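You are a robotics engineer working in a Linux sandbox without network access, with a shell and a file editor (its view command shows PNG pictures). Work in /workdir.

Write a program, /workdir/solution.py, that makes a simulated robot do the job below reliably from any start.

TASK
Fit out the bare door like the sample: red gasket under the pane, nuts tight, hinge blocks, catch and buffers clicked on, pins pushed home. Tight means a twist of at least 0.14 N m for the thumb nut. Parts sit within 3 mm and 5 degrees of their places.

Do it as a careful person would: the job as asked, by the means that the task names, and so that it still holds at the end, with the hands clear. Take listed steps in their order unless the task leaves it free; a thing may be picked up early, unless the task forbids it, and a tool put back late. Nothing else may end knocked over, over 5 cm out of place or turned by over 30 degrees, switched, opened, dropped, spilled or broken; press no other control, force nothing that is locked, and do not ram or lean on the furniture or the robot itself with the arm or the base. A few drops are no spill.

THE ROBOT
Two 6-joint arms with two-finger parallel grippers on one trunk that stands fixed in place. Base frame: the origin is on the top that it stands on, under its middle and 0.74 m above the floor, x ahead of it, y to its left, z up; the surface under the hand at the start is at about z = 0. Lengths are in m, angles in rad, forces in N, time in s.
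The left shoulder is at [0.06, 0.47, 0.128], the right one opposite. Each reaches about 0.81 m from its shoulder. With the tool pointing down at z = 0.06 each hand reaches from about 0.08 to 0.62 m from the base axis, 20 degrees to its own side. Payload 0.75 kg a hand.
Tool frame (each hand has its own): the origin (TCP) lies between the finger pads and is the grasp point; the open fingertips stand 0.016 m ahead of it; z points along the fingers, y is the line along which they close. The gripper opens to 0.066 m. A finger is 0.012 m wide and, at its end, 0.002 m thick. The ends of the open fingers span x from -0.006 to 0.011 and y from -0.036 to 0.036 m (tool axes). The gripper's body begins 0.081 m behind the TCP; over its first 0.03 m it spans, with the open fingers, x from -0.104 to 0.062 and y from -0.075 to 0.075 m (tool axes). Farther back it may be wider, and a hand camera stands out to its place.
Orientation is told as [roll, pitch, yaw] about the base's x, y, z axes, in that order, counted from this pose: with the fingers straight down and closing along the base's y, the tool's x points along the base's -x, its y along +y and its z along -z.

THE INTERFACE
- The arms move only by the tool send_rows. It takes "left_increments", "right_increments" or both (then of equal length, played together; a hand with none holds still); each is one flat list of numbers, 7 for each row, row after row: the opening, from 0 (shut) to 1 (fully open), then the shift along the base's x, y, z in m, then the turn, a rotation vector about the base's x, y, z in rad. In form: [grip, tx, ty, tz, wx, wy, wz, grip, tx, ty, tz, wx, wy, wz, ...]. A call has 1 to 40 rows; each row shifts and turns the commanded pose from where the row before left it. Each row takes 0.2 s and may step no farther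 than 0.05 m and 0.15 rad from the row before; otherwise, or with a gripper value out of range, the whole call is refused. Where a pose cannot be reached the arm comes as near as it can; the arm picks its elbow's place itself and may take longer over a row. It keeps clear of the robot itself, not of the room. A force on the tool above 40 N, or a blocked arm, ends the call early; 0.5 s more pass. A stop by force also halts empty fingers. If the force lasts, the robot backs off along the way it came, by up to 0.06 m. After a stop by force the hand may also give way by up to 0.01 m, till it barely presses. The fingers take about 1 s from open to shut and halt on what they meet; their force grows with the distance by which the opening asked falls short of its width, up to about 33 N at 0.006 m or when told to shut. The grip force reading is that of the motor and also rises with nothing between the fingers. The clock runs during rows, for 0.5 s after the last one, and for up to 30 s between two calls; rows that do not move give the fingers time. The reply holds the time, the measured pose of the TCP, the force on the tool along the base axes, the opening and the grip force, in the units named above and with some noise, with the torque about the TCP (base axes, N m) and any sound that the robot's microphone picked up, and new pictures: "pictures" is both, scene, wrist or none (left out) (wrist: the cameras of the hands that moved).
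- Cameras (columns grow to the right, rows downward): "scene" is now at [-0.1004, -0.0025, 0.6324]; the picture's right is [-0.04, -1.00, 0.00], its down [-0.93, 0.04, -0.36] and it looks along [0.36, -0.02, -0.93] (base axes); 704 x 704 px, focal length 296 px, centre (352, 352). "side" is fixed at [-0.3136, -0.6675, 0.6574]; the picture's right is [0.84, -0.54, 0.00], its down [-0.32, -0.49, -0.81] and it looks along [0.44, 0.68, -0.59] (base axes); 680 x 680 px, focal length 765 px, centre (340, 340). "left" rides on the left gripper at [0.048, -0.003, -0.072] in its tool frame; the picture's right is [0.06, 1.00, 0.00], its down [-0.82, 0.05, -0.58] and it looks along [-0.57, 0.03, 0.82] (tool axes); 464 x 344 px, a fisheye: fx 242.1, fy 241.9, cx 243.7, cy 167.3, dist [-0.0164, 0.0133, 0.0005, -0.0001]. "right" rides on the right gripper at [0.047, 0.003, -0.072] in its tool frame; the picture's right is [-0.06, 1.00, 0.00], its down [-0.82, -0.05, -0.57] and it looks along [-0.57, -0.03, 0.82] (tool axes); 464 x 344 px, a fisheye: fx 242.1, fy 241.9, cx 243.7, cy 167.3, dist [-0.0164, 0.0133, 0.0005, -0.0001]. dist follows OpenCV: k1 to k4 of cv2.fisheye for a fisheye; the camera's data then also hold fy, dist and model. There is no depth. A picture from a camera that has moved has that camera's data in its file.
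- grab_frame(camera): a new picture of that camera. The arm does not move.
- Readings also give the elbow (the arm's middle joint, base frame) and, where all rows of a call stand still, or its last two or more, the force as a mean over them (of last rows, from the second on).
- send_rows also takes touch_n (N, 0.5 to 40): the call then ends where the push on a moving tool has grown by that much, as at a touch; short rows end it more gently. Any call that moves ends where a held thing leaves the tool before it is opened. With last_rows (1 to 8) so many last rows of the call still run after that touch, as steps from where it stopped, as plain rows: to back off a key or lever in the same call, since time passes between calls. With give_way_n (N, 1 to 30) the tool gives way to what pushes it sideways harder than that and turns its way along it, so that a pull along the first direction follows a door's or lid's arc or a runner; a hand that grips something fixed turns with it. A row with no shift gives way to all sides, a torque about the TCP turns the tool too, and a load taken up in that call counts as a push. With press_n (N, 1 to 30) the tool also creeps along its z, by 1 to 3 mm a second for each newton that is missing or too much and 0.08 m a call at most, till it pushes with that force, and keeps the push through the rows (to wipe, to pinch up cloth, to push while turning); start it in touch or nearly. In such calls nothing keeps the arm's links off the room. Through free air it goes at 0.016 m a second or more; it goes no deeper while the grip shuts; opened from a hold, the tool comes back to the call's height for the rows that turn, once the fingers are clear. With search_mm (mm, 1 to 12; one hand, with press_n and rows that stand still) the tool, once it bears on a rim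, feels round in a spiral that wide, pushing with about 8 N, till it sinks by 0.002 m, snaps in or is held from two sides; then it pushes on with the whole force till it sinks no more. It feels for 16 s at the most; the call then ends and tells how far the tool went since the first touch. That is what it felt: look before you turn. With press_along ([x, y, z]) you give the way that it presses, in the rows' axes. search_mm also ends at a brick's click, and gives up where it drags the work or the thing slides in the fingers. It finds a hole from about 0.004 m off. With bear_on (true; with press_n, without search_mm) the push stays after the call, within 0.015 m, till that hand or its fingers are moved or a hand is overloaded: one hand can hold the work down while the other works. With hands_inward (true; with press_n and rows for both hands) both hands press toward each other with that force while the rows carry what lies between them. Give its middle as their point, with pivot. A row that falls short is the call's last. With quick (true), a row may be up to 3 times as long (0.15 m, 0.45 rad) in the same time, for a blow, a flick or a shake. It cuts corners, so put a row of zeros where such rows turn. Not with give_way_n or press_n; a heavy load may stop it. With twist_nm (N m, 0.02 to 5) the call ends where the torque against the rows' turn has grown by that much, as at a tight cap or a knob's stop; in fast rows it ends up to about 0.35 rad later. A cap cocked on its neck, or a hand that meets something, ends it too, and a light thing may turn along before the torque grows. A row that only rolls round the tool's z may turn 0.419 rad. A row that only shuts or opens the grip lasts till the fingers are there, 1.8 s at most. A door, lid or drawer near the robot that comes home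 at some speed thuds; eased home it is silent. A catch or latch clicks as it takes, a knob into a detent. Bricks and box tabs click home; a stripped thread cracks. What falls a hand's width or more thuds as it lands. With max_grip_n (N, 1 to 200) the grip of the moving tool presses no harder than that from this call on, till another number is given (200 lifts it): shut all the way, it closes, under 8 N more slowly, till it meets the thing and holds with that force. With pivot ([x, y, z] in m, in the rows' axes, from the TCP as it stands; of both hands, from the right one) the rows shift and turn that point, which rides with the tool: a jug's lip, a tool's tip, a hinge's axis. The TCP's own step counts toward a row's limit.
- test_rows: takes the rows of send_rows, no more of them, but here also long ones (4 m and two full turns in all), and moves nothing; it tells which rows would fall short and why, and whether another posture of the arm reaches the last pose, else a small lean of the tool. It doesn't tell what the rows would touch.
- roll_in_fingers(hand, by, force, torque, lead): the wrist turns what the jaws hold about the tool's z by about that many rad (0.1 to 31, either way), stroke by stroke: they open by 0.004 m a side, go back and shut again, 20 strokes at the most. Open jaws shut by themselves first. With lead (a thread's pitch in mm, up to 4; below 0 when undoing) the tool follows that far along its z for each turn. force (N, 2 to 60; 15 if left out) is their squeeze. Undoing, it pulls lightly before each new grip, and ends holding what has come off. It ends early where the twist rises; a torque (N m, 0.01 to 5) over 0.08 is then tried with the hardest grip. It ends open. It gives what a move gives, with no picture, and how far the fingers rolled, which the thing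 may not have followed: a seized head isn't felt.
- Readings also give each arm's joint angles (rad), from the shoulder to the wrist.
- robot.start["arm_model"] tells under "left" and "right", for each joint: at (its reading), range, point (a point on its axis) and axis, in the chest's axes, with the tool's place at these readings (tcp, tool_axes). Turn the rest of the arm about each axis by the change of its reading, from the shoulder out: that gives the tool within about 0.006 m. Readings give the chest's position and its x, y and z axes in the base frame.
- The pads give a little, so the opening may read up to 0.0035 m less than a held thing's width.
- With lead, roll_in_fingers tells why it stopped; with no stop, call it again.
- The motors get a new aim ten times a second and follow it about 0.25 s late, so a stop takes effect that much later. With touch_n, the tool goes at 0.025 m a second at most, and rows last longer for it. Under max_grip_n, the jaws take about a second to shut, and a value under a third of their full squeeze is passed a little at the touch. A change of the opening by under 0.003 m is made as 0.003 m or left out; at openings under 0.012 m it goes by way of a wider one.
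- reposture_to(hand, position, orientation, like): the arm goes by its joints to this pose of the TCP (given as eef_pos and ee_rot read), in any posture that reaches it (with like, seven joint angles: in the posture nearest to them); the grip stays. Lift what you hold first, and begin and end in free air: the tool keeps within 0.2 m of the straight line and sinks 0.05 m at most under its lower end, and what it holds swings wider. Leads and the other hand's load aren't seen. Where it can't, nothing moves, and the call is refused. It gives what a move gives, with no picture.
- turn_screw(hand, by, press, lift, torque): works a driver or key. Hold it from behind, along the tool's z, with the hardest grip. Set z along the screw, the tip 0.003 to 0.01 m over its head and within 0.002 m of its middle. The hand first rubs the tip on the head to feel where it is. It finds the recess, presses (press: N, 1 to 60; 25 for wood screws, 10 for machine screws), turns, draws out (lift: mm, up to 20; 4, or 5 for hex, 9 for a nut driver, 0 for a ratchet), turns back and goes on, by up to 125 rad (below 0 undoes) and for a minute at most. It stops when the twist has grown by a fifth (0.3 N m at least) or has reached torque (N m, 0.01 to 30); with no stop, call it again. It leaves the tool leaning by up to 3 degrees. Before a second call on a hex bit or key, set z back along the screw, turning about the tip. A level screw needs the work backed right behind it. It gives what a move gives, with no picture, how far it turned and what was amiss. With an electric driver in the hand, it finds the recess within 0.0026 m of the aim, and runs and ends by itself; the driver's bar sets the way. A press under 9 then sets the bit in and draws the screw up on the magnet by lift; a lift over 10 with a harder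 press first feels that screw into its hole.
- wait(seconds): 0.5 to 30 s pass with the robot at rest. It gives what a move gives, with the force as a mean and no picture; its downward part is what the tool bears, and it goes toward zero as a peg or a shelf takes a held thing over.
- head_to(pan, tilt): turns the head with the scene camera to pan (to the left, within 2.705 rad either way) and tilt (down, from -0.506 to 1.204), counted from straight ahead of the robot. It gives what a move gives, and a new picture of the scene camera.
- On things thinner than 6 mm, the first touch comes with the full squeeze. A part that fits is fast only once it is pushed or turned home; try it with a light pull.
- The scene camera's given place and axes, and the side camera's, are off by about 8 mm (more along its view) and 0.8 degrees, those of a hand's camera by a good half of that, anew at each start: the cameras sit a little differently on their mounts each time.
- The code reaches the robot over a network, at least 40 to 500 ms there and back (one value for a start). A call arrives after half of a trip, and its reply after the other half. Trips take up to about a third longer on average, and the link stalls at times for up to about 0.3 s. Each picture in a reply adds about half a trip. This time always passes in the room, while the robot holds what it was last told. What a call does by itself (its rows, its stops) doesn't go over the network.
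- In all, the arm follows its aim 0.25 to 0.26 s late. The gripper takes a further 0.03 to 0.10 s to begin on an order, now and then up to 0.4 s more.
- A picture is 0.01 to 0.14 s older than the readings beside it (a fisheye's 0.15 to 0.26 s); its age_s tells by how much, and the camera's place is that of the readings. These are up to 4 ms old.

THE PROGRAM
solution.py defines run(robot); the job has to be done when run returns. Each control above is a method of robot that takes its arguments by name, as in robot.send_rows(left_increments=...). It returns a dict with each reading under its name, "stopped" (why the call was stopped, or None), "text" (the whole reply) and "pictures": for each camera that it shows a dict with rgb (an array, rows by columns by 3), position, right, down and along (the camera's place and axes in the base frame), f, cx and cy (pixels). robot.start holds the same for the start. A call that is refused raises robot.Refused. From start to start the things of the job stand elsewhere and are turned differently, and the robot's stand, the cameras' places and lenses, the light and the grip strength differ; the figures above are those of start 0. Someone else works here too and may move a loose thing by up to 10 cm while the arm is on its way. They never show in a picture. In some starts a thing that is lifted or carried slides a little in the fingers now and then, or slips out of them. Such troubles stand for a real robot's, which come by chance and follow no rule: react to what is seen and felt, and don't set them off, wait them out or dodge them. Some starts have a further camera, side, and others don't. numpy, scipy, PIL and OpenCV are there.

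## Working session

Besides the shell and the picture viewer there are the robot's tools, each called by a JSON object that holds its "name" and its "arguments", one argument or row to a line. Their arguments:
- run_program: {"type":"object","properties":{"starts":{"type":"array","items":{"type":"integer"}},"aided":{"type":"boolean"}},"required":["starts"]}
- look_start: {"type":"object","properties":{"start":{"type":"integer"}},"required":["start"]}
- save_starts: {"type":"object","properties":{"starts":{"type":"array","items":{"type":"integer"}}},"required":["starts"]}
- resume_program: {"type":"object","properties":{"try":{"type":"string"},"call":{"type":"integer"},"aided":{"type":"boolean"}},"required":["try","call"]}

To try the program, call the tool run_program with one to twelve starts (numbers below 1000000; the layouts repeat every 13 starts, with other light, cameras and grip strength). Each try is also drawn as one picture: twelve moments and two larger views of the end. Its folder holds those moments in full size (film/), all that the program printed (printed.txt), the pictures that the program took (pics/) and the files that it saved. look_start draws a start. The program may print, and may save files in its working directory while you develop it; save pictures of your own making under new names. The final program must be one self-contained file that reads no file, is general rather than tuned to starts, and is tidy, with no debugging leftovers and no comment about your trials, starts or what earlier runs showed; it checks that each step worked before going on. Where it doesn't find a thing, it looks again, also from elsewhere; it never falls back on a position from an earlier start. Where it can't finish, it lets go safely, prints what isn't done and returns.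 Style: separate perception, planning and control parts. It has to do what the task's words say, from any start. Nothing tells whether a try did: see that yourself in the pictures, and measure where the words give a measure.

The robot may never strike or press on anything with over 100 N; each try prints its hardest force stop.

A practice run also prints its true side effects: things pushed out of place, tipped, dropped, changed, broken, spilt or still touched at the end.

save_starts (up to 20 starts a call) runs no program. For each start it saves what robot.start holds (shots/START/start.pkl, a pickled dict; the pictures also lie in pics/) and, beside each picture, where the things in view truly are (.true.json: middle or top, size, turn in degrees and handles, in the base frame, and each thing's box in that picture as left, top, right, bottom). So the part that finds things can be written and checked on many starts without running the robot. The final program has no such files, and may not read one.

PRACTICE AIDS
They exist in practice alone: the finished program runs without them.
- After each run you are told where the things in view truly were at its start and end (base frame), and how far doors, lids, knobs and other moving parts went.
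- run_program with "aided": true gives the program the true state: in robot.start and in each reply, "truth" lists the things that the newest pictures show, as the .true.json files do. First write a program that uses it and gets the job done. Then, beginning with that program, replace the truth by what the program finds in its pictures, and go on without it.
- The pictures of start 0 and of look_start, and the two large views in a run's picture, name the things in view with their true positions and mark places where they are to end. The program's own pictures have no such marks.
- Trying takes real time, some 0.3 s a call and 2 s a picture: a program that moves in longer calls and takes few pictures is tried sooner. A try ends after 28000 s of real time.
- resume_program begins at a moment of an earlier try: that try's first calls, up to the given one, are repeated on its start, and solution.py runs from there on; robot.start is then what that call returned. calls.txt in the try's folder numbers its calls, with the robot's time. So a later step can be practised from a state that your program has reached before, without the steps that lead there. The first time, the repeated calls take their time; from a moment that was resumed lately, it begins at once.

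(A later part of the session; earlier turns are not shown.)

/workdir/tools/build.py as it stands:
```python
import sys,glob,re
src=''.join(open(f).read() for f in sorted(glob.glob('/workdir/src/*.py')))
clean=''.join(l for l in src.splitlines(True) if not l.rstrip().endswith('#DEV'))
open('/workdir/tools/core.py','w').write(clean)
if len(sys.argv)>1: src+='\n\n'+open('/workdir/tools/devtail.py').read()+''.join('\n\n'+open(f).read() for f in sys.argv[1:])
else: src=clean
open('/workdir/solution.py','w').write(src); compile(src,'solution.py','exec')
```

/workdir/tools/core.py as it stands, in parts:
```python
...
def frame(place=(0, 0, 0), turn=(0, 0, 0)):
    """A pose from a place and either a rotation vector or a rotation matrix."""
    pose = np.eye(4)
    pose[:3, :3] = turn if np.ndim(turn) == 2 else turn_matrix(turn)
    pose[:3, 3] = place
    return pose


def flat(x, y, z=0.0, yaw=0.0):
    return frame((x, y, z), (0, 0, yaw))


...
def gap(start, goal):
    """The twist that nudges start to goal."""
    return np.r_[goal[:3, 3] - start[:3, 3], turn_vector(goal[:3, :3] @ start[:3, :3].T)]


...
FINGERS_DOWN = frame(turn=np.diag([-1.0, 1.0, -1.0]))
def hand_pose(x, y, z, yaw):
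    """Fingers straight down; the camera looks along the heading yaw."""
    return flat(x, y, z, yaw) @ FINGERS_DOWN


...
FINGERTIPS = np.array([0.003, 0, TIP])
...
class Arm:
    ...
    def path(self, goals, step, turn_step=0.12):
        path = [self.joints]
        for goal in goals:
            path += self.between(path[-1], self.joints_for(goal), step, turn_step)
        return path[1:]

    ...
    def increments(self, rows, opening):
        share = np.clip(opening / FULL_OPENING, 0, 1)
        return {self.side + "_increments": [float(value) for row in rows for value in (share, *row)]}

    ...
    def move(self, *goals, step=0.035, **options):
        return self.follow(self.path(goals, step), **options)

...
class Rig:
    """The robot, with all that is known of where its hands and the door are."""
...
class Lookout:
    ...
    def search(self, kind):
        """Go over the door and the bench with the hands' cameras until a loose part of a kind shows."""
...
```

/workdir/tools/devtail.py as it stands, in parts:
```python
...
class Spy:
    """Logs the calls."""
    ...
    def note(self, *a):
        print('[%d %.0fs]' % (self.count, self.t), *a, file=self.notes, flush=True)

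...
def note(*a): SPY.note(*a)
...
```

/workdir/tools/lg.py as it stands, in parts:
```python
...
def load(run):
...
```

View /workdir/runs/013_start31/film.png

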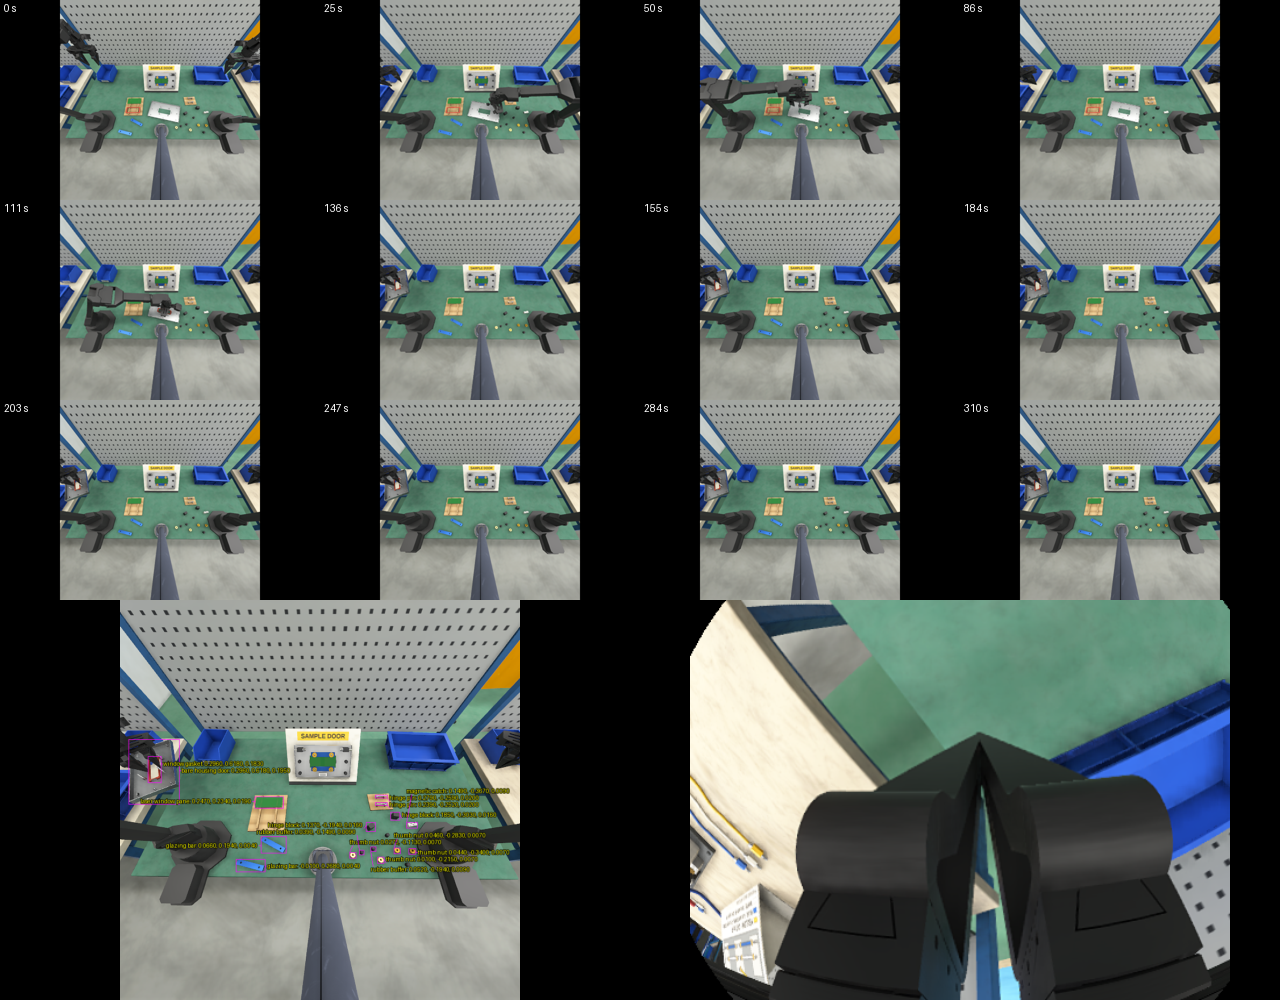

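```bash
cd /workdir && cat /tmp/t3.py /tmp/t1.py; ./py /tmp/t3.py 013_start31 46 59 left; ./py /tmp/t3.py 013_start38 53 64 left;  ./py /tmp/t1.py 013_start31 46 59 gasket door; for s in runs/011_start2* runs/012_start2*; do echo $s; grep -h "gasket at \[" $s/notes.txt; grep -h "OVERHANG left" $s/notes.txt; done
```

```text
import sys; sys.path.insert(0,'/workdir/tools')
from lg import *
run,a,b,side=sys.argv[1],int(sys.argv[2]),int(sys.argv[3]),sys.argv[4]
L=load(run.replace('_','_start'))
for e in L:
    r=e['r']
    if a<=e['n']<=b and side+'_eef_pos' in r:
        rows=np.array(e['kw'].get(side+'_increments',[0]*7)).reshape(-1,7)
        d=[x for x in (r.get('truth') or []) if 'bare' in x['name']]
        print(e['n'],'g%.0f n%d'%(rows[0,0]*66,len(rows)),'cmd',rows[:,1:4].sum(0)*1e3,'%.2f'%rows[:,6].sum(),'pos',np.array(r[side+'_eef_pos'])*1e3,'rot',np.array(r[side+'_ee_rot'])[:2]*1e3,'F',np.array(r[side+'_contact_force']),'Tz %.2f w %.1f'%(r[side+'_ft_torque'][2],r[side+'_grip_width']*1e3),(np.round(np.array(d[0]['centre'][:2])*1e3),d[0]['yaw']) if d else '', 'STOP' if r['stopped'] else '')
import sys; sys.path.insert(0,'/workdir/tools')
from lg import *
run,a,b=sys.argv[1],int(sys.argv[2]),int(sys.argv[3]); pat=sys.argv[4]
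L=load(run.replace('_','_start'))
for e in L:
    if a<=e['n']<=b:
        kw={k:(len(v)//7 if 'incr' in k else v) for k,v in e.get('kw',{}).items()}
        t=[(x['name'],np.round(np.array(x['centre'])*1e3).astype(int).tolist(),x['yaw'],x.get('tilt')) for x in (e['r'].get('truth') or []) if any(p in x['name'] for p in pat.split(','))]
        print(e['n'],e['name'],kw,list(e['r']['pictures']),t, e['r'].get('stopped') or '')
runs/011_start2
[56 112s]   gasket at [ 0.1 -0.8  1.5] F [-0.6  0.7  1.6]
[39 81s] OVERHANG left 2.1
runs/011_start20
[56 113s]   gasket at [ 0.4 -0.9  1.7] F [-0.1 -0.1  2.8]
[39 83s] OVERHANG left 0.7
runs/011_start21
[56 116s]   gasket at [ 0.3  0.5  1.6] F [-0.4  3.2  3.0]
[39 84s] OVERHANG left 1.1
runs/011_start22
[60 124s]   gasket at [ 0.5  0.2  1.6] F [ 0.1 -1.2  2.0]
[40 87s] OVERHANG left -1.2
runs/011_start23
[60 117s]   gasket at [ 0.6  0.5  2.7] F [-1.3  0.9  3.8]
[40 83s] OVERHANG left 0.8
runs/011_start24
[57 124s]   gasket at [-0.1 -0.9  2.0] F [-0.5  1.3  3.8]
[40 92s] OVERHANG left 0.2
runs/011_start26
[56 110s]   gasket at [ 0.3  0.4  2.1] F [-0.1 -0.4  1.9]
[39 80s] OVERHANG left 1.4
runs/011_start27
[74 168s]   gasket at [ 0.7  0.7  1.9] F [-0.3 -0.1  4.0]
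[39 96s] OVERHANG left 2.8
runs/012_start26
[58 112s]   gasket at [-0.3  0.0  4.1] F [-1.1  2.9  4.6]
[39 79s] OVERHANG left 2.0
runs/012_start27
[57 130s]   gasket at [-0.4 -0.8  3.4] F [ 0.0  0.2  1.4]
[40 95s] OVERHANG left 2.7Traceback (most recent call last):
  File "/tmp/t3.py", line 4, in <module>
    L=load(run.replace('_','_start'))
  File "/workdir/tools/lg.py", line 5, in load
    L=[]; f=open(f'/workdir/runs/{run}/log.pkl','rb')
            ~~~~^^^^^^^^^^^^^^^^^^^^^^^^^^^^^^^^^^^^^
FileNotFoundError: [Errno 2] No such file or directory: '/workdir/runs/013_startstart31/log.pkl'
Traceback (most recent call last):
  File "/tmp/t3.py", line 4, in <module>
    L=load(run.replace('_','_start'))
  File "/workdir/tools/lg.py", line 5, in load
    L=[]; f=open(f'/workdir/runs/{run}/log.pkl','rb')
            ~~~~^^^^^^^^^^^^^^^^^^^^^^^^^^^^^^^^^^^^^
FileNotFoundError: [Errno 2] No such file or directory: '/workdir/runs/013_startstart38/log.pkl'
Traceback (most recent call last):
  File "/tmp/t1.py", line 4, in <module>
    L=load(run.replace('_','_start'))
  File "/workdir/tools/lg.py", line 5, in load
    L=[]; f=open(f'/workdir/runs/{run}/log.pkl','rb')
            ~~~~^^^^^^^^^^^^^^^^^^^^^^^^^^^^^^^^^^^^^
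FileNotFoundError: [Errno 2] No such file or directory: '/workdir/runs/013_startstart31/log.pkl'
```

```bash
cd /workdir && ./py /tmp/t3.py 013_31 46 59 left; echo; ./py /tmp/t3.py 013_38 53 64 left; echo; ./py /tmp/t3.py 013_29 57 61 left; echo; ./py /tmp/t3.py 011_22 57 63 left;  ./py /tmp/t1.py 013_31 46 59 gasket,bare; ./py /tmp/t1.py 011_22 56 63 gasket,bare
```

```text
46 g66 n4 cmd [  1.3   2.3 -21.4] 0.00 pos [ 164.5  230.3   35.4] rot [ 2.0  9.0] F [-1.2 -1.7  1.7] Tz -0.08 w 65.9 (array([158.0, -26.0]), -102.0) 
47 g66 n4 cmd [ 0.8  1.3 -4.9] 0.01 pos [ 165.8  231.5   30.5] rot [-1.0 16.0] F [ 0.6 -0.6  1.7] Tz -0.06 w 65.9 (array([158.0, -26.0]), -102.0) 
48 g33 n1 cmd [ 0.0  0.0  0.0] 0.00 pos [ 166.1  232.7   29.5] rot [  0.0  23.0] F [-0.3  0.0  1.9] Tz -0.08 w 33.1 (array([158.0, -26.0]), -102.0) 
49 g33 n5 cmd [-0.4 -6.2 65.0] -0.02 pos [ 166.3  231.8   87.4] rot [  2.0  16.0] F [-0.8  0.2 -3.3] Tz 0.05 w 33.0 (array([158.0, -26.0]), -102.0) 
52 g33 n20 cmd [  -9.5 -255.8   -6.8] -0.23 pos [159.0 -24.9  79.2] rot [-11.0  38.0] F [-1.8  8.4 -1.0] Tz 0.04 w 33.0 (array([158.0, -26.0]), -102.0) 
53 g33 n4 cmd [  4.3   3.2 -31.2] 0.01 pos [159.3 -24.6  53.7] rot [-2.0 16.0] F [-0.2 -1.1  3.3] Tz 0.07 w 33.0 (array([158.0, -26.0]), -102.0) 
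54 g33 n4 cmd [  0.6  -1.3 -24.6] -0.00 pos [160.3 -26.7  28.0] rot [ 5.0  3.0] F [ 0.1 -2.2  0.9] Tz 0.07 w 33.0 (array([158.0, -26.0]), -102.0) 
55 g33 n3 cmd [-0.6  1.5 -6.0] 0.01 pos [160.1 -25.2  22.9] rot [  2.0  10.0] F [-1.0 -0.2  2.0] Tz -0.05 w 33.0 (array([158.0, -26.0]), -102.0) 
56 g33 n3 cmd [-0.2 -0.6 -4.8] 0.00 pos [160.1 -25.2  17.7] rot [  0.0  14.0] F [ 0.3 -0.8  2.1] Tz -0.11 w 33.0 (array([158.0, -26.0]), -102.0) 
57 g57 n1 cmd [ 0.0  0.0  0.0] 0.00 pos [159.8 -25.2  17.6] rot [-2.0 16.0] F [-1.3  2.4  4.1] Tz -0.09 w 35.4 (array([158.0, -26.0]), -102.0) 
58 g57 n9 cmd [ 0.7 -3.5 89.3] -0.00 pos [159.8 -22.7  75.5] rot [-16.0  49.0] F [  0.8  -1.7 -11.0] Tz -0.04 w 35.4 (array([158.0, -23.0]), -102.0) 
59 g57 n19 cmd [ 45.0  16.3  74.9] 1.79 pos [203.1 -13.3 155.5] rot [ 51.0 -31.0] F [ 0.1 -0.6 -9.4] Tz -0.05 w 35.4 (array([200.0, -15.0]), 0.0) 

53 g66 n3 cmd [ 2.8 -2.0  8.9] -0.01 pos [ 265.6  324.9   34.9] rot [ 35.0   5.0] F [ 2.3 -2.9 -1.1] Tz 0.01 w 65.5 (array([ 198.0,   48.0]), -94.0) 
54 g33 n1 cmd [ 0.0  0.0  0.0] 0.00 pos [ 265.8  325.4   35.2] rot [ 37.0   7.0] F [ 2.5 -0.9  0.2] Tz -0.03 w 32.0 (array([ 198.0,   48.0]), -94.0) 
55 g33 n5 cmd [ 0.6 -3.0 52.9] -0.00 pos [ 266.0  324.0   84.8] rot [ 40.0   7.0] F [ 0.9  0.7 -3.7] Tz -0.04 w 32.0 (array([ 198.0,   48.0]), -94.0) 
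58 g33 n22 cmd [ -72.2 -279.1   -6.0] -0.44 pos [ 197.9   47.4   76.7] rot [ 31.0   8.0] F [-1.8  5.6 -1.0] Tz -0.02 w 32.0 (array([ 198.0,   48.0]), -94.0) 
59 g33 n4 cmd [  0.8   1.0 -24.1] -0.02 pos [ 198.8   45.6   57.8] rot [40.0 -7.0] F [ 0.7 -1.1  2.8] Tz 0.14 w 32.0 (array([ 198.0,   48.0]), -94.0) 
60 g33 n4 cmd [  0.0  -1.7 -23.8] 0.01 pos [ 199.7   43.4   35.8] rot [ 44.0 -14.0] F [ 0.2  0.1  1.7] Tz -0.05 w 32.0 (array([ 198.0,   48.0]), -94.0) 
61 g33 n4 cmd [-1.2  0.7 -8.9] -0.01 pos [ 197.8   45.1   24.3] rot [ 32.0   5.0] F [-0.1  2.9  1.3] Tz 0.09 w 32.8 (array([ 198.0,   48.0]), -94.0) 
62 g33 n2 cmd [ 1.7 -0.8 -1.3] 0.01 pos [ 198.2   44.4   22.9] rot [ 34.0   4.0] F [-0.3  2.3  1.2] Tz -0.04 w 32.8 (array([ 198.0,   48.0]), -94.0) 
63 g57 n1 cmd [ 0.0  0.0  0.0] 0.00 pos [ 198.7   44.4   22.7] rot [ 35.0   3.0] F [-0.4  2.5  0.9] Tz -0.03 w 56.6 (array([ 198.0,   48.0]), -94.0) 
64 g57 n8 cmd [ 1.5 -3.1 81.4] 0.01 pos [ 199.5   43.8   90.8] rot [41.0 -5.0] F [ 0.1  1.6 -3.2] Tz 0.01 w 56.6 (array([ 198.0,   48.0]), -94.0) 

57 g33 n4 cmd [ -0.6   0.8 -22.0] 0.00 pos [ 179.7   84.8   28.0] rot [ 28.0 -33.0] F [ 0.5 -1.6  2.1] Tz -0.01 w 32.8 (array([ 185.0,   94.0]), -100.0) 
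58 g33 n3 cmd [ 1.2  0.7 -7.1] 0.01 pos [ 180.8   86.2   21.4] rot [ 30.0 -23.0] F [-0.4  0.6  2.8] Tz -0.02 w 32.8 (array([ 185.0,   94.0]), -100.0) 
59 g33 n3 cmd [-0.8 -1.1 -4.5] -0.01 pos [ 180.7   86.0   17.5] rot [ 26.0 -19.0] F [-1.3  3.4  5.8] Tz 0.02 w 32.8 (array([ 185.0,   94.0]), -100.0) 
60 g57 n1 cmd [ 0.0  0.0  0.0] 0.00 pos [ 180.9   85.9   15.1] rot [ 25.0 -17.0] F [-1.1  4.0  5.1] Tz 0.21 w 35.5 (array([ 185.0,   94.0]), -100.0) 
61 g57 n9 cmd [ 4.8 -3.4 88.9] 0.01 pos [ 181.2   87.6   82.6] rot [16.0 -5.0] F [ -0.8  -0.2 -11.3] Tz -0.01 w 35.5 (array([ 185.0,   96.0]), -100.0) 

57 g33 n4 cmd [  0.6   4.2 -28.8] 0.01 pos [ 193.1   24.5   55.1] rot [-18.0 -23.0] F [ 1.1 -1.1  2.0] Tz -0.07 w 34.6 (array([ 194.0,   28.0]), -82.0) 
58 g33 n4 cmd [ -0.2  -0.2 -22.6] -0.01 pos [ 192.9   24.2   33.0] rot [-17.0 -30.0] F [ 0.0 -0.5  1.5] Tz 0.07 w 34.6 (array([ 194.0,   28.0]), -82.0) 
59 g33 n3 cmd [-0.3  0.3 -7.5] 0.02 pos [ 192.3   25.1   25.5] rot [-20.0 -26.0] F [ 0.4 -1.5  2.3] Tz -0.07 w 34.6 (array([ 194.0,   28.0]), -82.0) 
60 g33 n2 cmd [ 0.6 -0.4 -4.0] -0.01 pos [ 192.5   25.1   21.1] rot [-19.0 -23.0] F [ 0.1 -1.2  2.0] Tz 0.05 w 34.6 (array([ 194.0,   28.0]), -82.0) 
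61 g57 n1 cmd [ 0.0  0.0  0.0] 0.00 pos [ 191.8   25.1   20.4] rot [-16.0 -21.0] F [ 0.3 -0.1  1.9] Tz 0.03 w 57.5 (array([ 194.0,   28.0]), -82.0) 
62 g57 n9 cmd [ 0.4 -4.0 84.9] -0.00 pos [ 191.9   24.4   89.8] rot [-16.0 -18.0] F [ 0.9 -0.6 -3.7] Tz -0.01 w 57.5 (array([ 194.0,   28.0]), -82.0) 
46 send_rows {'left_increments': 4} [] [('bare housing door', [158, -26, 16], -102.0, 0), ('window gasket', [163, 233, 18], -89.0, 0)] 
47 send_rows {'left_increments': 4} [] [('bare housing door', [158, -26, 16], -102.0, 0), ('window gasket', [163, 233, 18], -89.0, 0)] 
48 send_rows {'left_increments': 1} [] [('bare housing door', [158, -26, 16], -102.0, 0), ('window gasket', [164, 233, 18], -88.0, 0)] 
49 send_rows {'left_increments': 5, 'pictures': 'wrist'} ['left'] [('bare housing door', [158, -26, 16], -102.0, 0), ('window gasket', [164, 232, 76], -89.0, 1)] 
50 test_rows {'left_increments': 13} [] [('bare housing door', [158, -26, 16], -102.0, 0), ('window gasket', [164, 232, 76], -89.0, 1)] 
51 test_rows {'left_increments': 13} [] [('bare housing door', [158, -26, 16], -102.0, 0), ('window gasket', [164, 232, 76], -89.0, 1)] 
52 send_rows {'left_increments': 20, 'pictures': 'wrist'} ['left'] [('bare housing door', [158, -26, 16], -102.0, 0), ('window gasket', [157, -25, 67], -102.0, 1)] 
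53 send_rows {'left_increments': 4, 'pictures': 'wrist'} ['left'] [('bare housing door', [158, -26, 16], -102.0, 0), ('window gasket', [158, -25, 42], -102.0, 1)] 
54 send_rows {'left_increments': 4} [] [('bare housing door', [158, -26, 16], -102.0, 0), ('window gasket', [159, -27, 16], -102.0, 1)] 
55 send_rows {'left_increments': 3} [] [('bare housing door', [158, -26, 16], -102.0, 0), ('window gasket', [159, -25, 11], -102.0, 1)] 
56 send_rows {'left_increments': 3} [] [('bare housing door', [158, -26, 16], -102.0, 0), ('window gasket', [159, -25, 6], -102.0, 1)] 
57 send_rows {'left_increments': 1} [] [('bare housing door', [158, -26, 16], -102.0, 0), ('window gasket', [158, -25, 4], -102.0, 0)] 
58 send_rows {'left_increments': 9, 'pictures': 'wrist'} ['left'] [('bare housing door', [158, -23, 74], -102.0, 1), ('window gasket', [158, -22, 62], -102.0, 2)] 
59 send_rows {'left_increments': 19, 'pictures': 'wrist'} ['left'] [('bare housing door', [200, -15, 154], 0.0, 4), ('window gasket', [200, -15, 142], 0.0, 3)] 
56 send_rows {'left_increments': 24, 'pictures': 'wrist'} ['left'] [('bare housing door', [194, 28, 16], -82.0, 0), ('window gasket', [192, 28, 64], -83.0, 2)] 
57 send_rows {'left_increments': 4, 'pictures': 'wrist'} ['left'] [('bare housing door', [194, 28, 16], -82.0, 0), ('window gasket', [194, 28, 40], -82.0, 1)] 
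58 send_rows {'left_increments': 4} [] [('bare housing door', [194, 28, 16], -82.0, 0), ('window gasket', [194, 28, 17], -83.0, 1)] 
59 send_rows {'left_increments': 3} [] [('bare housing door', [194, 28, 16], -82.0, 0), ('window gasket', [193, 29, 10], -82.0, 1)] 
60 send_rows {'left_increments': 2} [] [('bare housing door', [194, 28, 16], -82.0, 0), ('window gasket', [193, 29, 6], -82.0, 1)] 
61 send_rows {'left_increments': 1} [] [('bare housing door', [194, 28, 16], -82.0, 0), ('window gasket', [193, 29, 4], -82.0, 0)] 
62 send_rows {'left_increments': 9, 'pictures': 'wrist'} ['left'] [('bare housing door', [194, 28, 16], -82.0, 0), ('window gasket', [193, 29, 4], -82.0, 0)] 
63 test_rows {'left_increments': 10} [] [('bare housing door', [194, 28, 16], -82.0, 0), ('window gasket', [193, 29, 4], -82.0, 0)] 
```

```bash
cd /workdir && ./py /tmp/t3.py 013_38 48 54 left; grep -n -B3 -A25 "TAKE right catch" runs/013_start38/notes.txt | head -80 | cut -c1-200; grep -n -B12 -A12 "falls short" runs/013_start38/notes.txt | cut -c1-220
```

```text
48 g66 n4 cmd [ -3.6  -3.9 -57.5] -0.00 pos [ 267.0  325.1   56.8] rot [ 28.0  24.0] F [ 0.5  0.0  1.8] Tz -0.03 w 65.5 (array([ 198.0,   48.0]), -94.0) 
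49 g66 n4 cmd [ -0.8   1.4 -20.1] -0.00 pos [ 263.9  325.7   36.2] rot [ 24.0  16.0] F [ 1.0  0.1  2.2] Tz 0.05 w 65.5 (array([ 198.0,   48.0]), -94.0) 
50 g66 n3 cmd [ 1.4  0.1 -4.5] 0.01 pos [ 263.6  325.8   30.0] rot [ 21.0  23.0] F [-0.7  0.7  0.4] Tz -0.08 w 65.5 (array([ 198.0,   48.0]), -94.0) 
51 g66 n2 cmd [ 2.9 -1.7  7.7] -0.00 pos [ 265.7  324.4   35.9] rot [ 33.0   2.0] F [ 2.4 -1.7 -1.2] Tz -0.09 w 65.5 (array([ 198.0,   48.0]), -94.0) 
52 g66 n3 cmd [ -2.5   2.2 -10.2] 0.00 pos [ 263.7  326.1   28.8] rot [ 23.0  26.0] F [-0.6  0.6  1.7] Tz 0.02 w 65.5 (array([ 198.0,   48.0]), -94.0) 
53 g66 n3 cmd [ 2.8 -2.0  8.9] -0.01 pos [ 265.6  324.9   34.9] rot [ 35.0   5.0] F [ 2.3 -2.9 -1.1] Tz 0.01 w 65.5 (array([ 198.0,   48.0]), -94.0) 
54 g33 n1 cmd [ 0.0  0.0  0.0] 0.00 pos [ 265.8  325.4   35.2] rot [ 37.0   7.0] F [ 2.5 -0.9  0.2] Tz -0.03 w 32.0 (array([ 198.0,   48.0]), -94.0) 
471-[872 1363s]   press 15 z 32.3 F [-2.3 -5.9 14.9]
472-[873 1365s]   relaxed [ 0.4 -0.8 -0.3] F [-0.9 -3.1  3.9]
473-[875 1369s]   door ok sur 1 share 0.95 69/69 37/48 112/116 38/37 [ 0.6  0.3  0.1 -2.3 -0.3 -0.9]
474:[875 1369s] TAKE right catch [ 133.8 -361.1    0.0]
475-[887 1375s]   locate catch mat sur 1 share 0.99 76/76 20/20 74/76 20/20 [ 0.2  0.3  0.0  0.0  0.0  1.6]
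476-[944 1375s] TROUBLE the catch is out of the right hand's reach
477:[944 1375s] TAKE right catch [ 133.8 -361.1    0.0]
478-[1005 1395s] TROUBLE the catch is not where it was seen
479:[1007 1400s] TAKE right catch [ 133.8 -361.1    0.0]
480-[1047 1412s] TROUBLE the catch is not where it was seen
481-[1074 1457s] TROUBLE no loose catch is to be found
482-[1101 1500s] TROUBLE no loose catch is to be found
483-[1128 1543s] TROUBLE no loose catch is to be found
484-[1155 1587s] TROUBLE no loose catch is to be found
485-[1182 1630s] TROUBLE no loose catch is to be found
486-[1209 1674s] TROUBLE no loose catch is to be found
487-[1236 1717s] TROUBLE no loose catch is to be found
488-[1238 1719s] END
257-[529 773s]    felt [ 1 -1 10 14 19 13 14 14 11  7  7  7  3 -1  2  6 12] twist 0.153 drag 0.080 w 18.3
258-[533 778s]   door ok sur 1 share 1.00 49/49 15/15 3/3 98/98 [-0.2  0.4 -0.3 -1.0 -2.0  0.7]
259-[533 778s]   nut height sur 2 share 1.00 2/2 5/5 7/7 10/10 8/8 8/8 9/9 [-0.2  0.0 -2.2 -0.2 -1.0 -0.0]
260-[533 778s]   SEATED turns 6.53 twists [ 160.0  153.3  130.0  153.3  153.3]
261-[533 778s] TAKE right thumb nut [  26.0 -108.5    0.0]
262-[535 782s]   locate thumb nut mat sur 0 share 1.00 7/7 1/1 8/8 8/8 8/8 10/10 8/8 [-0.1 -0.3  0.0  0.0  0.0  0.0]
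263-[536 782s]   grasp turn 330 lean 0.0 crowd 0.00 1
264-[537 784s]   locate thumb nut mat sur 0 share 1.00 8/8 6/6 8/8 8/8 10/10 6/6 [ 0.4  0.1  0.0  0.0  0.0 -0.0]
265-[541 789s]   gripped w 18.3 miss [ -1.2  -0.4  -1.9  -3.7  -6.1 -11.2] F [-0.2  5.5 -0.2]
266-[542 790s]   held | sur 0 share 1.05 [-0.0  0.3 -0.4 -0.2 -0.2 -0.0] | sur 0 share 1.00 [ 0.8  0.3 -1.5 -0.2 -0.1  0.0] w 18.3
267-[542 790s] PLACE right thumb nut at (30, 0) mm on the door
268-[544 792s]   > send_rows  right hand out of reach, approached as far as the arm can: row 4 (row 4: the arm would meet the robot's body; short by 0.008 m and 0.017 rad)
269:[544 792s] TROUBLE the right hand falls short
270-[545 794s]   held | sur 0 share 0.91 [-0.0  0.1 -0.0 -0.3 -0.2 -0.0] | sur 0 share 0.91 [ 1.0  0.1 -1.4 -0.4 -0.1 -0.0] w 18.3
271-[545 794s] PLACE right thumb nut at (30, 0) mm on the door
272-[547 797s]   door ok sur 1 share 1.00 50/50 47/47 20/20 24/24 [ 0.3  0.4 -0.5 -2.0 -1.4 -0.7]
273-[547 797s]   held | sur 1 share 0.64 [ 0.1  0.1  0.0 -0.6 -0.1 -0.0] | sur 1 share 0.65 [ 1.4  0.2 -1.4 -0.5 -0.2  0.0] w 18.3
274-[548 799s]   door ok sur 0 share 0.99 42/42 32/32 23/24 [-0.1 -0.1  0.1 -0.9 -0.0  0.5]
275-[548 799s]   held | sur 0 share 0.45 [-0.0  0.0 -0.0 -0.1 -0.1 -0.0] | sur 0 share 0.43 [ 0.2  0.0 -0.3 -0.1 -0.0 -0.0] w 18.3
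276-[549 800s]   lower [-0.9  0.0 19.5] F [-0.3  0.7  1.5]
277-[550 802s]   lower [  0.2   0.4  13.0] F [ 0.6  0.6  1.7]
278-[551 803s]   lower [ 0.9  0.3  7.2] F [ 0.5  1.5  1.8]
279-[552 804s]   lower [-0.9 -2.3  3.0] F [-1.0 -0.9  1.2]
280-[553 805s]   lower [-0.7  0.0 -0.9] F [ 0.2  2.2  6.2]
281-[556 817s] TAKE left thumb nut [ 194.3   15.5   12.0]
```

```bash
cd /workdir && cat /tmp/t4.py; cat tools/lg.py; grep -n "TROUBLE\|SEATED\|REJECTED\|SLID\|FELT" runs/013_start32/notes.txt | cut -c1-200
```

```text
import sys; sys.path.insert(0,'/workdir/tools')
from lg import *
import re
run,a,b,side=sys.argv[1],int(sys.argv[2]),int(sys.argv[3]),sys.argv[4]
L=load(run.replace('_','_start')); st=start_of(L); ch=Chain(st,side)
cur=None
for e in L:
    r=e['r']
    if side+'_eef_pos' in r:
        cur=read_pose(r,side)
        if a-3<=e['n']<=b: print(e['n'],'at',cur[:3,3]*1e3,'lean %.2f'%np.arccos(-cur[2,2]),'yaw %4.0f'%np.degrees(yaw_of(cur@FINGERS_DOWN)),np.array(r[side+'_joint angles'])*10)
    if e['name']=='test_rows' and a<=e['n']<=b:
        p=cur.copy(); ps=[]
        for row in np.array(e['kw'][side+'_increments']).reshape(-1,7): p=nudged(p,row[1:]); ps.append(p)
        g=ps[-min(5,len(ps))]; w=apply(g,(0,0,-0.2))[:2]-ch.shoulder[:2]
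        m=re.search(r'short: row ([\d, ]+)\(row \d+: ([^;]*);.*?short by ([\d.]+) m and ([\d.]+)',r['text'])
        print(e['n'],'n',len(ps),g[:3,3]*1e3,'lean %.2f'%np.arccos(-g[2,2]),'yaw %4.0f'%np.degrees(yaw_of(g@FINGERS_DOWN)),'wrist r %.0f'%(length(w)*1e3), m.groups() if m else 'OK')
import sys,pickle,glob,os; sys.path.insert(0,'/workdir/tools')
from core import *
np.set_printoptions(precision=1,suppress=True,linewidth=220,floatmode='fixed',sign=' ')
def load(run):
    L=[]; f=open(f'/workdir/runs/{run}/log.pkl','rb')
    while True:
        try: L.append(pickle.load(f))
        except (EOFError,pickle.UnpicklingError): break
    files=sorted(glob.glob(f'/workdir/runs/{run}/pics/*.png'),key=lambda p:int(os.path.basename(p).split('_')[0]))
    by={}
    for p in files: by.setdefault(os.path.basename(p)[:-4].split('_')[1],[]).append(p)
    cnt={}
    for e in L:
        for k,v in e['r']['pictures'].items():
            i=cnt.get(k,0); cnt[k]=i+1
            v['file']=by[k][i] if i<len(by.get(k,[])) else None
    return L
def pic(e,cam):
    v=dict(e['r']['pictures'][cam]); v['rgb']=cv2.imread(v['file'])[...,::-1]; return v
def start_of(L):
    r=dict(L[0]['r']); r['pictures']={k:pic(L[0],k) for k in r['pictures']}; return r
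def joints_of(ch,r,h): return ch.solve(read_pose(r,h),np.array(r[h+'_joint angles'])[Chain.MOVING])
def calib_at(L,i,st=None):
    """calibration as it was before call i+1 (after learning from picture i)"""
    C=Calibration(st or start_of(L)); p=L[min(i+1,len(L)-1)]['pre']; C.state=p['state'].copy(); C.covariance=p['cov'].copy(); C.window_open=p['window']; return C
34:[54 115s]   door REJECTED sur 1 share 0.82 4/27 53/54 50/50 [ 0.0  0.0  0.0  0.0  0.0  0.0]
44:[63 134s]   SEATED sur 0 share 0.97 66/66 30/30 66/66 24/30 [ 0.3  0.6 -0.3 14.4 -2.7 -2.1]
86:[105 191s]   SEATED sur 0 share 0.94 64/64 0/1 58/66 30/30 [ 0.6  0.5 -0.3  8.0 -9.4 -2.4]
104:[124 218s]   SEATED sur 1 share 1.00 148/148 28/28 148/148 28/28 [-0.0  0.3 -1.6  3.6  9.3 -0.4]
123:[144 249s]   SEATED sur 0 share 0.99 147/148 28/28 148/148 27/28 [-0.4  0.6 -0.7  2.9  2.6  0.9]
181:[227 423s]   SEATED turns 6.10 twists [ 206.7]
255:[374 664s]   SEATED turns 6.37 twists [ 186.7  193.3  190.0]
327:[474 861s]   SEATED turns 6.04 twists [ 203.3]
368:[581 961s]   FELT error -1.9
431:[714 1186s]   SEATED turns 6.39 twists [ 163.3  193.3  180.0]
469:[760 1261s]   FELT error -0.1
672:[1066 1710s]   SEATED shortfall -0.0
719:[1130 1824s]   SEATED shortfall -0.0
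```

```bash
cd /workdir && ./py /tmp/t4.py 013_38 875 945 right | cut -c1-200; ./py - <<'EOF'
import sys; sys.path.insert(0,'/workdir/tools')
from lg import *
L=load('013_start38')
for e in L:
    if e['n'] in (888,889,900): print(e['r']['text'])
EOF
```

```text
872 at [241.5 -43.7  30.6] lean 0.02 yaw   92 [11.6  5.0  0.0 15.3  0.2 11.2 -4.5]
873 at [241.4 -43.6  30.6] lean 0.02 yaw   92 [11.6  5.0  0.0 15.2  0.2 11.3 -4.5]
874 at [241.6 -43.2  30.6] lean 0.02 yaw   92 [11.6  5.0  0.0 15.2  0.2 11.2 -4.5]
875 at [241.0 -43.0  88.3] lean 0.02 yaw   92 [11.6  4.3  0.0 14.3  0.2 12.9 -4.4]
876 n 17 [ 129.9 -361.7   21.1] lean 0.00 yaw -160 wrist r 128 ('12, 13, 14, 15, 16, 17 ', "the arm would meet the robot's body", '0.007', '0.0')
877 n 25 [ 129.9 -361.7   21.1] lean 0.00 yaw -160 wrist r 128 ('20, 21, 22, 23, 24, 25 ', "the arm would meet the robot's body", '0.006', '0.0')
878 n 17 [ 135.6 -359.8   21.1] lean 0.00 yaw   20 wrist r 133 ('12, 13, 14, 15, 16, 17 ', "the arm would meet the robot's body", '0.006', '0.0')
879 n 22 [ 135.6 -359.8   21.1] lean 0.00 yaw   20 wrist r 133 ('17, 18, 19, 20, 21, 22 ', "the arm would meet the robot's body", '0.005', '0.0')
880 n 16 [ 140.0 -358.1   21.1] lean 0.30 yaw   20 wrist r 188 ('14, 15, 16 ', "the arm would meet the robot's body", '0.006', '0.0')
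881 n 23 [ 140.0 -358.1   21.1] lean 0.30 yaw   20 wrist r 188 ('21, 22, 23 ', "the arm would meet the robot's body", '0.005', '0.0')
882 n 19 [ 131.8 -359.5   22.6] lean 0.30 yaw  -70 wrist r 175 ('18, 19 ', "the arm would meet the robot's body", '0.007', '0.0')
883 n 28 [ 131.8 -359.5   22.6] lean 0.30 yaw  -70 wrist r 175 ('27, 28 ', "the arm would meet the robot's body", '0.006', '0.0')
884 n 17 [ 133.7 -363.6   21.1] lean 0.00 yaw  -70 wrist r 129 ('12, 13, 14, 15, 16, 17 ', "the arm would meet the robot's body", '0.005', '0.0')
885 n 27 [ 133.7 -363.6   21.1] lean 0.00 yaw  -70 wrist r 129 ('22, 23, 24, 25, 26, 27 ', "the arm would meet the robot's body", '0.006', '0.0')
886 n 16 [ 128.9 -351.3   19.7] lean 0.55 yaw  110 wrist r 221 OK
887 at [ 113.2 -297.5  114.3] lean 0.53 yaw  111 [14.9 -1.7  0.0 22.5 -2.0 15.5 -3.8]
888 n 1 [ 112.4 -295.2  118.5] lean 0.53 yaw  111 wrist r 271 OK
889 n 14 [ 127.9 -363.6   21.0] lean 0.01 yaw -159 wrist r 126 ('6, 7, 8, 9, 10, 11, 12, 13, 14 ', "the arm would meet the robot's body", '0.005', '0.122')
890 n 25 [ 127.9 -363.6   21.0] lean 0.01 yaw -159 wrist r 126 ('19, 20, 21, 22, 23, 24, 25 ', "the arm would meet the robot's body", '0.014', '0.0')
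891 n 1 [ 112.4 -295.2  118.5] lean 0.53 yaw  111 wrist r 271 OK
892 n 13 [ 133.6 -361.6   21.0] lean 0.01 yaw   21 wrist r 131 ('6, 7, 8, 9, 10, 11, 12, 13 ', "the arm would meet the robot's body", '0.003', '0.07')
893 n 22 [ 133.6 -361.6   21.0] lean 0.01 yaw   21 wrist r 131 ('16, 17, 18, 19, 20, 21, 22 ', "the arm would meet the robot's body", '0.013', '0.0')
894 n 1 [ 112.4 -295.2  118.5] lean 0.53 yaw  111 wrist r 271 OK
895 n 13 [ 138.0 -359.8   21.0] lean 0.30 yaw   21 wrist r 186 ('8, 9, 10, 11, 12, 13 ', "the arm would meet the robot's body", '0.017', '0.0')
896 n 21 [ 138.0 -359.8   21.0] lean 0.30 yaw   21 wrist r 186 ('16, 17, 18, 19, 20, 21 ', "the arm would meet the robot's body", '0.015', '0.0')
897 n 1 [ 112.4 -295.2  118.5] lean 0.53 yaw  111 wrist r 271 OK
898 n 12 [ 141.1 -358.5   20.0] lean 0.55 yaw   21 wrist r 231 ('8, 9, 10, 11, 12 ', "the arm would meet the robot's body", '0.029', '0.0')
899 n 22 [ 141.1 -358.5   20.0] lean 0.55 yaw   21 wrist r 231 ('18, 19, 20, 21, 22 ', "the arm would meet the robot's body", '0.027', '0.0')
900 n 1 [ 112.4 -295.2  118.5] lean 0.53 yaw  111 wrist r 271 OK
901 n 17 [ 129.9 -361.4   22.5] lean 0.30 yaw  -69 wrist r 172 ('12, 13, 14, 15, 16, 17 ', "the arm would meet the robot's body", '0.018', '0.0')
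902 n 25 [ 129.9 -361.4   22.5] lean 0.30 yaw  -69 wrist r 172 ('20, 21, 22, 23, 24, 25 ', "the arm would meet the robot's body", '0.014', '0.0')
903 n 1 [ 112.4 -295.2  118.5] lean 0.53 yaw  111 wrist r 271 OK
904 n 7 [ 126.8 -353.3   19.6] lean 0.55 yaw  111 wrist r 218 ('3, 6 ', "the arm would meet the robot's body", '0.022', '0.0')
905 n 18 [ 126.8 -353.3   19.6] lean 0.55 yaw  111 wrist r 218 ('14, 15, 16, 17, 18 ', "the arm would meet the robot's body", '0.023', '0.0')
906 n 1 [ 112.4 -295.2  118.5] lean 0.53 yaw  111 wrist r 271 OK
907 n 13 [ 132.6 -361.7   22.8] lean 0.30 yaw -159 wrist r 181 ('8, 9, 10, 11, 12, 13 ', "the arm would meet the robot's body", '0.024', '0.0')
908 n 23 [ 132.6 -361.7   22.8] lean 0.30 yaw -159 wrist r 181 ('18, 19, 20, 21, 22, 23 ', "the arm would meet the robot's body", '0.021', '0.0')
909 n 1 [ 112.4 -295.2  118.5] lean 0.53 yaw  111 wrist r 271 OK
910 n 18 [ 131.8 -365.4   21.0] lean 0.01 yaw  -69 wrist r 127 ('9, 10, 11, 12, 13, 14, 15, 16, 17, 18 ', "the arm would meet the robot's body", '0.002', '0.14')
911 n 27 [ 131.8 -365.4   21.0] lean 0.01 yaw  -69 wrist r 127 ('21, 22, 23, 24, 25, 26, 27 ', "the arm would meet the robot's body", '0.014', '0.0')
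912 n 1 [ 112.4 -295.2  118.5] lean 0.53 yaw  111 wrist r 271 OK
913 n 16 [ 128.5 -358.1   22.8] lean 0.55 yaw  -69 wrist r 213 ('12, 13, 14, 15, 16 ', "the arm would meet the robot's body", '0.024', '0.0')
914 n 26 [ 128.5 -358.1   22.8] lean 0.55 yaw  -69 wrist r 213 ('22, 23, 24, 25, 26 ', "the arm would meet the robot's body", '0.026', '0.0')
915 n 1 [ 112.4 -295.2  118.5] lean 0.53 yaw  111 wrist r 271 OK
916 n 8 [ 128.0 -356.1   20.7] lean 0.30 yaw  111 wrist r 176 ('3, 4, 7 ', "the arm would meet the robot's body", '0.016', '0.0')
917 n 17 [ 128.0 -356.1   20.7] lean 0.30 yaw  111 wrist r 176 ('12, 13, 14, 15, 16, 17 ', "the arm would meet the robot's body", '0.015', '0.0')
918 n 1 [ 112.4 -295.2  118.5] lean 0.53 yaw  111 wrist r 271 OK
919 n 9 [ 129.8 -359.8   21.0] lean 0.01 yaw  111 wrist r 130 ('3, 4, 5, 6, 7, 8, 9 ', "the arm would meet the robot's body", '0.012', '0.105')
920 n 19 [ 129.8 -359.8   21.0] lean 0.01 yaw  111 wrist r 130 ('13, 14, 15, 16, 17, 18, 19 ', "the arm would meet the robot's body", '0.015', '0.0')
921 n 1 [ 112.4 -295.2  118.5] lean 0.53 yaw  111 wrist r 271 OK
922 n 13 [ 123.5 -365.9   20.5] lean 0.29 yaw -159 wrist r 85 ('5, 6, 7, 8, 9, 10, 11, 12, 13 ', "the arm would meet the robot's body", '0.012', '0.279')
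923 n 24 [ 123.5 -365.9   20.5] lean 0.29 yaw -159 wrist r 85 ('17, 18, 19, 20, 21, 22, 23, 24 ', "the arm would meet the robot's body", '0.005', '0.0')
924 n 1 [ 112.4 -295.2  118.5] lean 0.53 yaw  111 wrist r 271 OK
925 n 19 [ 134.0 -369.3   21.2] lean 0.31 yaw  -69 wrist r 103 ('9, 10, 11, 12, 13, 14, 15, 16, 17, 18, 19 ', "the arm would meet the robot's body", '0.008', '0.279')
926 n 28 [ 134.0 -369.3   21.2] lean 0.31 yaw  -69 wrist r 103 ('22, 23, 24, 25, 26, 27, 28 ', "the arm would meet the robot's body", '0.02', '0.0')
927 n 1 [ 112.4 -295.2  118.5] lean 0.53 yaw  111 wrist r 271 OK
928 n 10 [ 132.0 -364.0   22.9] lean 0.31 yaw  111 wrist r 104 ('3, 4, 5, 6, 7, 8, 9, 10 ', "the arm would meet the robot's body", '0.006', '0.07')
929 n 21 [ 132.0 -364.0   22.9] lean 0.31 yaw  111 wrist r 104 ('15, 16, 17, 18, 19, 20, 21 ', "the arm would meet the robot's body", '0.022', '0.0')
930 n 1 [ 112.4 -295.2  118.5] lean 0.53 yaw  111 wrist r 271 OK
931 n 14 [ 128.9 -363.9   22.3] lean 0.29 yaw   21 wrist r 87 ('7, 8, 9, 10, 11, 12, 13, 14 ', "the arm would meet the robot's body", '0.009', '0.262')
932 n 23 [ 128.9 -363.9   22.3] lean 0.29 yaw   21 wrist r 87 ('16, 17, 18, 19, 20, 21, 22, 23 ', "the arm would meet the robot's body", '0.003', '0.0')
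933 n 1 [ 112.4 -295.2  118.5] lean 0.53 yaw  111 wrist r 271 OK
934 n 14 [ 121.1 -368.0   19.1] lean 0.54 yaw -159 wrist r 77 ('3, 4, 5, 6, 7, 8, 9, 10, 11, 12, 13, 14 ', "the arm would meet the robot's body", '0.007', '0.105')
935 n 28 [ 121.1 -368.0   19.1] lean 0.54 yaw -159 wrist r 77 ('17, 18, 19, 20, 21, 22, 23, 24, 25, 26, 27, 28 ', "the arm would meet the robot's body", '0.008', '0.0')
936 n 1 [ 112.4 -295.2  118.5] lean 0.53 yaw  111 wrist r 271 OK
937 n 10 [ 133.8 -367.6   23.3] lean 0.55 yaw  111 wrist r 108 ('3, 4, 5, 6, 7, 8, 9, 10 ', "the arm would meet the robot's body", '0.007', '0.105')
938 n 25 [ 133.8 -367.6   23.3] lean 0.55 yaw  111 wrist r 108 ('18, 19, 20, 21, 22, 23, 24, 25 ', "the arm would meet the robot's body", '0.012', '0.0')
939 n 1 [ 112.4 -295.2  118.5] lean 0.53 yaw  111 wrist r 271 OK
940 n 18 [ 135.6 -372.4   20.2] lean 0.55 yaw  -69 wrist r 109 ('7, 8, 9, 10, 11, 12, 13, 14, 15, 16, 17, 18 ', "the arm would meet the robot's body", '0.008', '0.244')
941 n 30 [ 135.6 -372.4   20.2] lean 0.55 yaw  -69 wrist r 109 ('23, 24, 25, 26, 27, 28, 29, 30 ', "the arm would meet the robot's body", '0.011', '0.0')
942 n 1 [ 112.4 -295.2  118.5] lean 0.53 yaw  111 wrist r 271 OK
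943 n 14 [ 125.8 -366.2   22.2] lean 0.54 yaw   21 wrist r 77 ('6, 7, 8, 9, 10, 11, 12, 13, 14 ', "the arm would meet the robot's body", '0.009', '0.279')
944 n 28 [ 125.8 -366.2   22.2] lean 0.54 yaw   21 wrist r 77 ('17, 18, 19, 20, 21, 22, 23, 24, 25, 26, 27, 28 ', "the arm would meet the robot's body", '0.005', '0.0')
945 n 1 [ 112.4 -295.2  118.5] lean 0.53 yaw  111 wrist r 271 OK
every row is in reach
right hand would fall short: row 6, 7, 8, 9, 10, 11, 12, 13, 14 (row 6: the arm would meet the robot's body; short by 0.005 m and 0.122 rad; no clear posture reaches the last pose from here)
every row is in reach
```

```bash
cd /workdir && cat > exp/k1.py <<'EOF'
def run(robot):
    global SPY
    SPY = Spy(robot)
    try:
        rig = Rig(SPY); arm = rig.arms[0]
        arm.move(hand_pose(0.2, -0.28, 0.15, 0.9))
        sh = arm.chain.shoulder
        note('shoulder', sh * 1e3, 'offset', gap(arm.chain.pose(arm.joints), arm.chain.pose(arm.joints + arm.slack + arm.SAG)) * 1e3)
        cmd = arm.chain.pose(arm.joints + arm.slack + arm.SAG)
        radii = np.arange(0.175, 0.084, -0.003)
        for heading in (1.0,):
          for z, opening in ((0.006, 0.028), (0.006, 0.05), (0.02, 0.028)):
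            for lean in (0, 0.3, 0.55, 0.8):
                line = []
                for rel in np.radians(np.arange(-150, 181, 30)):
                    # lean about the closing line, away from the shoulder
                    sgn = 1 if np.cos(rel) >= -1e-6 else -1
                    def pose(r, zz):
                        return flat(sh[0] + r * np.cos(heading), sh[1] + r * np.sin(heading), zz, heading + rel) @ frame(turn=(0, sgn * lean, 0)) @ FINGERS_DOWN @ frame(-FINGERTIPS)
                    first = pose(0.22, 0.06)
                    mid = [arm.chain.pose(j) for j in arm.path([first], 0.2, 0.7)]
                    ps = [cmd] + mid + [pose(r, z) for r in radii]
                    rows = [gap(a, b) for a, b in zip(ps, ps[1:])]
                    t = SPY.test_rows(**arm.increments(rows[:40], opening))['text']
                    m = re.search(r'short: row ([\d, ]+)', t)
                    bad = [int(x) - 1 - len(mid) for x in re.findall(r'\d+', m.group(1))] if m else []
                    line.append('  --' if not bad else ' pre' if bad[0] < 0 else '%4d' % round(radii[bad[0]] * 1e3))
                note('heading', heading, 'z', z, 'open', opening, 'lean %.2f' % lean, ''.join(line))
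    except Exception:
        note(traceback.format_exc())
    note('END')
EOF
python3 tools/build.py exp/k1.py
```

```text
(no output)
```

{"name": "run_program", "arguments": {
  "starts": [38],
  "aided": true
}}

```text
start 38: the program ran to its end; ended at 20 s after 145 calls; force stops 0; side effects: none; picture: runs/014_start38/film.png
truly, at the start (base frame, m): bare housing door middle [0.198, 0.048, 0.016], turned -94.0 degrees; window gasket middle [0.261, 0.327, 0.018], turned -67.0 degrees; laser window pane middle [0.339, 0.36, 0.019], turned -67.0 degrees; glazing bar middle [0.127, 0.271, 0.004], turned -88.0 degrees; glazing bar middle [0.057, 0.183, 0.004], turned -72.0 degrees; hinge pin middle [0.234, -0.192, 0.02], turned 134.0 degrees; hinge pin middle [0.272, -0.176, 0.02], turned 122.0 degrees; thumb nut middle [0.081, -0.096, 0.007], turned -68.0 degrees; thumb nut middle [0.026, -0.106, 0.007], turned -104.0 degrees; thumb nut middle [0.036, -0.185, 0.007], turned -86.0 degrees; thumb nut middle [0.049, -0.336, 0.007], turned -88.0 degrees; hinge block middle [0.152, -0.194, 0.016], turned -103.0 degrees; hinge block middle [0.151, -0.24, 0.016], turned -102.0 degrees; magnetic catch middle [0.132, -0.361, 0.009], turned -71.0 degrees; rubber buffer middle [0.063, -0.058, 0.009], turned -107.0 degrees; rubber buffer middle [-0.006, -0.155, 0.009], turned -62.0 degrees
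truly, at the end (base frame, m): bare housing door middle [0.198, 0.048, 0.016], turned -94.0 degrees; window gasket middle [0.261, 0.327, 0.018], turned -67.0 degrees; laser window pane middle [0.339, 0.36, 0.019], turned -67.0 degrees; glazing bar middle [0.127, 0.271, 0.004], turned -88.0 degrees; glazing bar middle [0.057, 0.183, 0.004], turned -72.0 degrees; hinge pin middle [0.234, -0.192, 0.02], turned 134.0 degrees; hinge pin middle [0.272, -0.176, 0.02], turned 122.0 degrees; thumb nut middle [0.081, -0.096, 0.007], turned -68.0 degrees; thumb nut middle [0.026, -0.106, 0.007], turned -104.0 degrees; thumb nut middle [0.036, -0.185, 0.007], turned -86.0 degrees; thumb nut middle [0.049, -0.336, 0.007], turned -88.0 degrees; hinge block middle [0.152, -0.194, 0.016], turned -103.0 degrees; hinge block middle [0.151, -0.24, 0.016], turned -102.0 degrees; magnetic catch middle [0.132, -0.361, 0.009], turned -71.0 degrees; rubber buffer middle [0.063, -0.058, 0.009], turned -107.0 degrees; rubber buffer middle [-0.006, -0.155, 0.009], turned -62.0 degrees
```

```bash
cd /workdir && cat runs/014_start38/notes.txt
```

```text
[1 2s] shoulder [  60.1 -470.0  128.2] offset [ 0.3  1.7  1.8  5.8 -6.0 10.0]
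[13 2s] heading 1.0 z 0.006 open 0.028 lean 0.00  148 175 175 175 160 133 145 172 175 175 166 pre
[25 2s] heading 1.0 z 0.006 open 0.028 lean 0.30  127 154 175 166 139 112 124 151 172 169 142 pre
[37 2s] heading 1.0 z 0.006 open 0.028 lean 0.55  115 139 175 154 127 103 112 139 169 157 130 pre
[49 2s] heading 1.0 z 0.006 open 0.028 lean 0.80  109 130 175 145 118  97 103 127 163 145 121 pre
[61 2s] heading 1.0 z 0.006 open 0.05 lean 0.00  148 175 175 175 160 133 145 172 175 175 166 pre
[73 2s] heading 1.0 z 0.006 open 0.05 lean 0.30  127 154 175 166 139 112 124 151 172 169 142 pre
[85 2s] heading 1.0 z 0.006 open 0.05 lean 0.55  115 139 175 154 127 103 112 139 169 157 130 pre
[97 2s] heading 1.0 z 0.006 open 0.05 lean 0.80  109 130 175 145 118  97 103 127 163 145 121 pre
[109 2s] heading 1.0 z 0.02 open 0.028 lean 0.00  148 175 172 175 160 133 145 169 172 175 163 pre
[121 2s] heading 1.0 z 0.02 open 0.028 lean 0.30  127 154 172 163 136 115 124 148 169 166 142 pre
[133 2s] heading 1.0 z 0.02 open 0.028 lean 0.55  115 139 172 154 130 112 112 139 166 157 130 pre
[145 2s] heading 1.0 z 0.02 open 0.028 lean 0.80  109 133 172 145 127 106 109 133 163 145 127 pre
[145 2s] END
```

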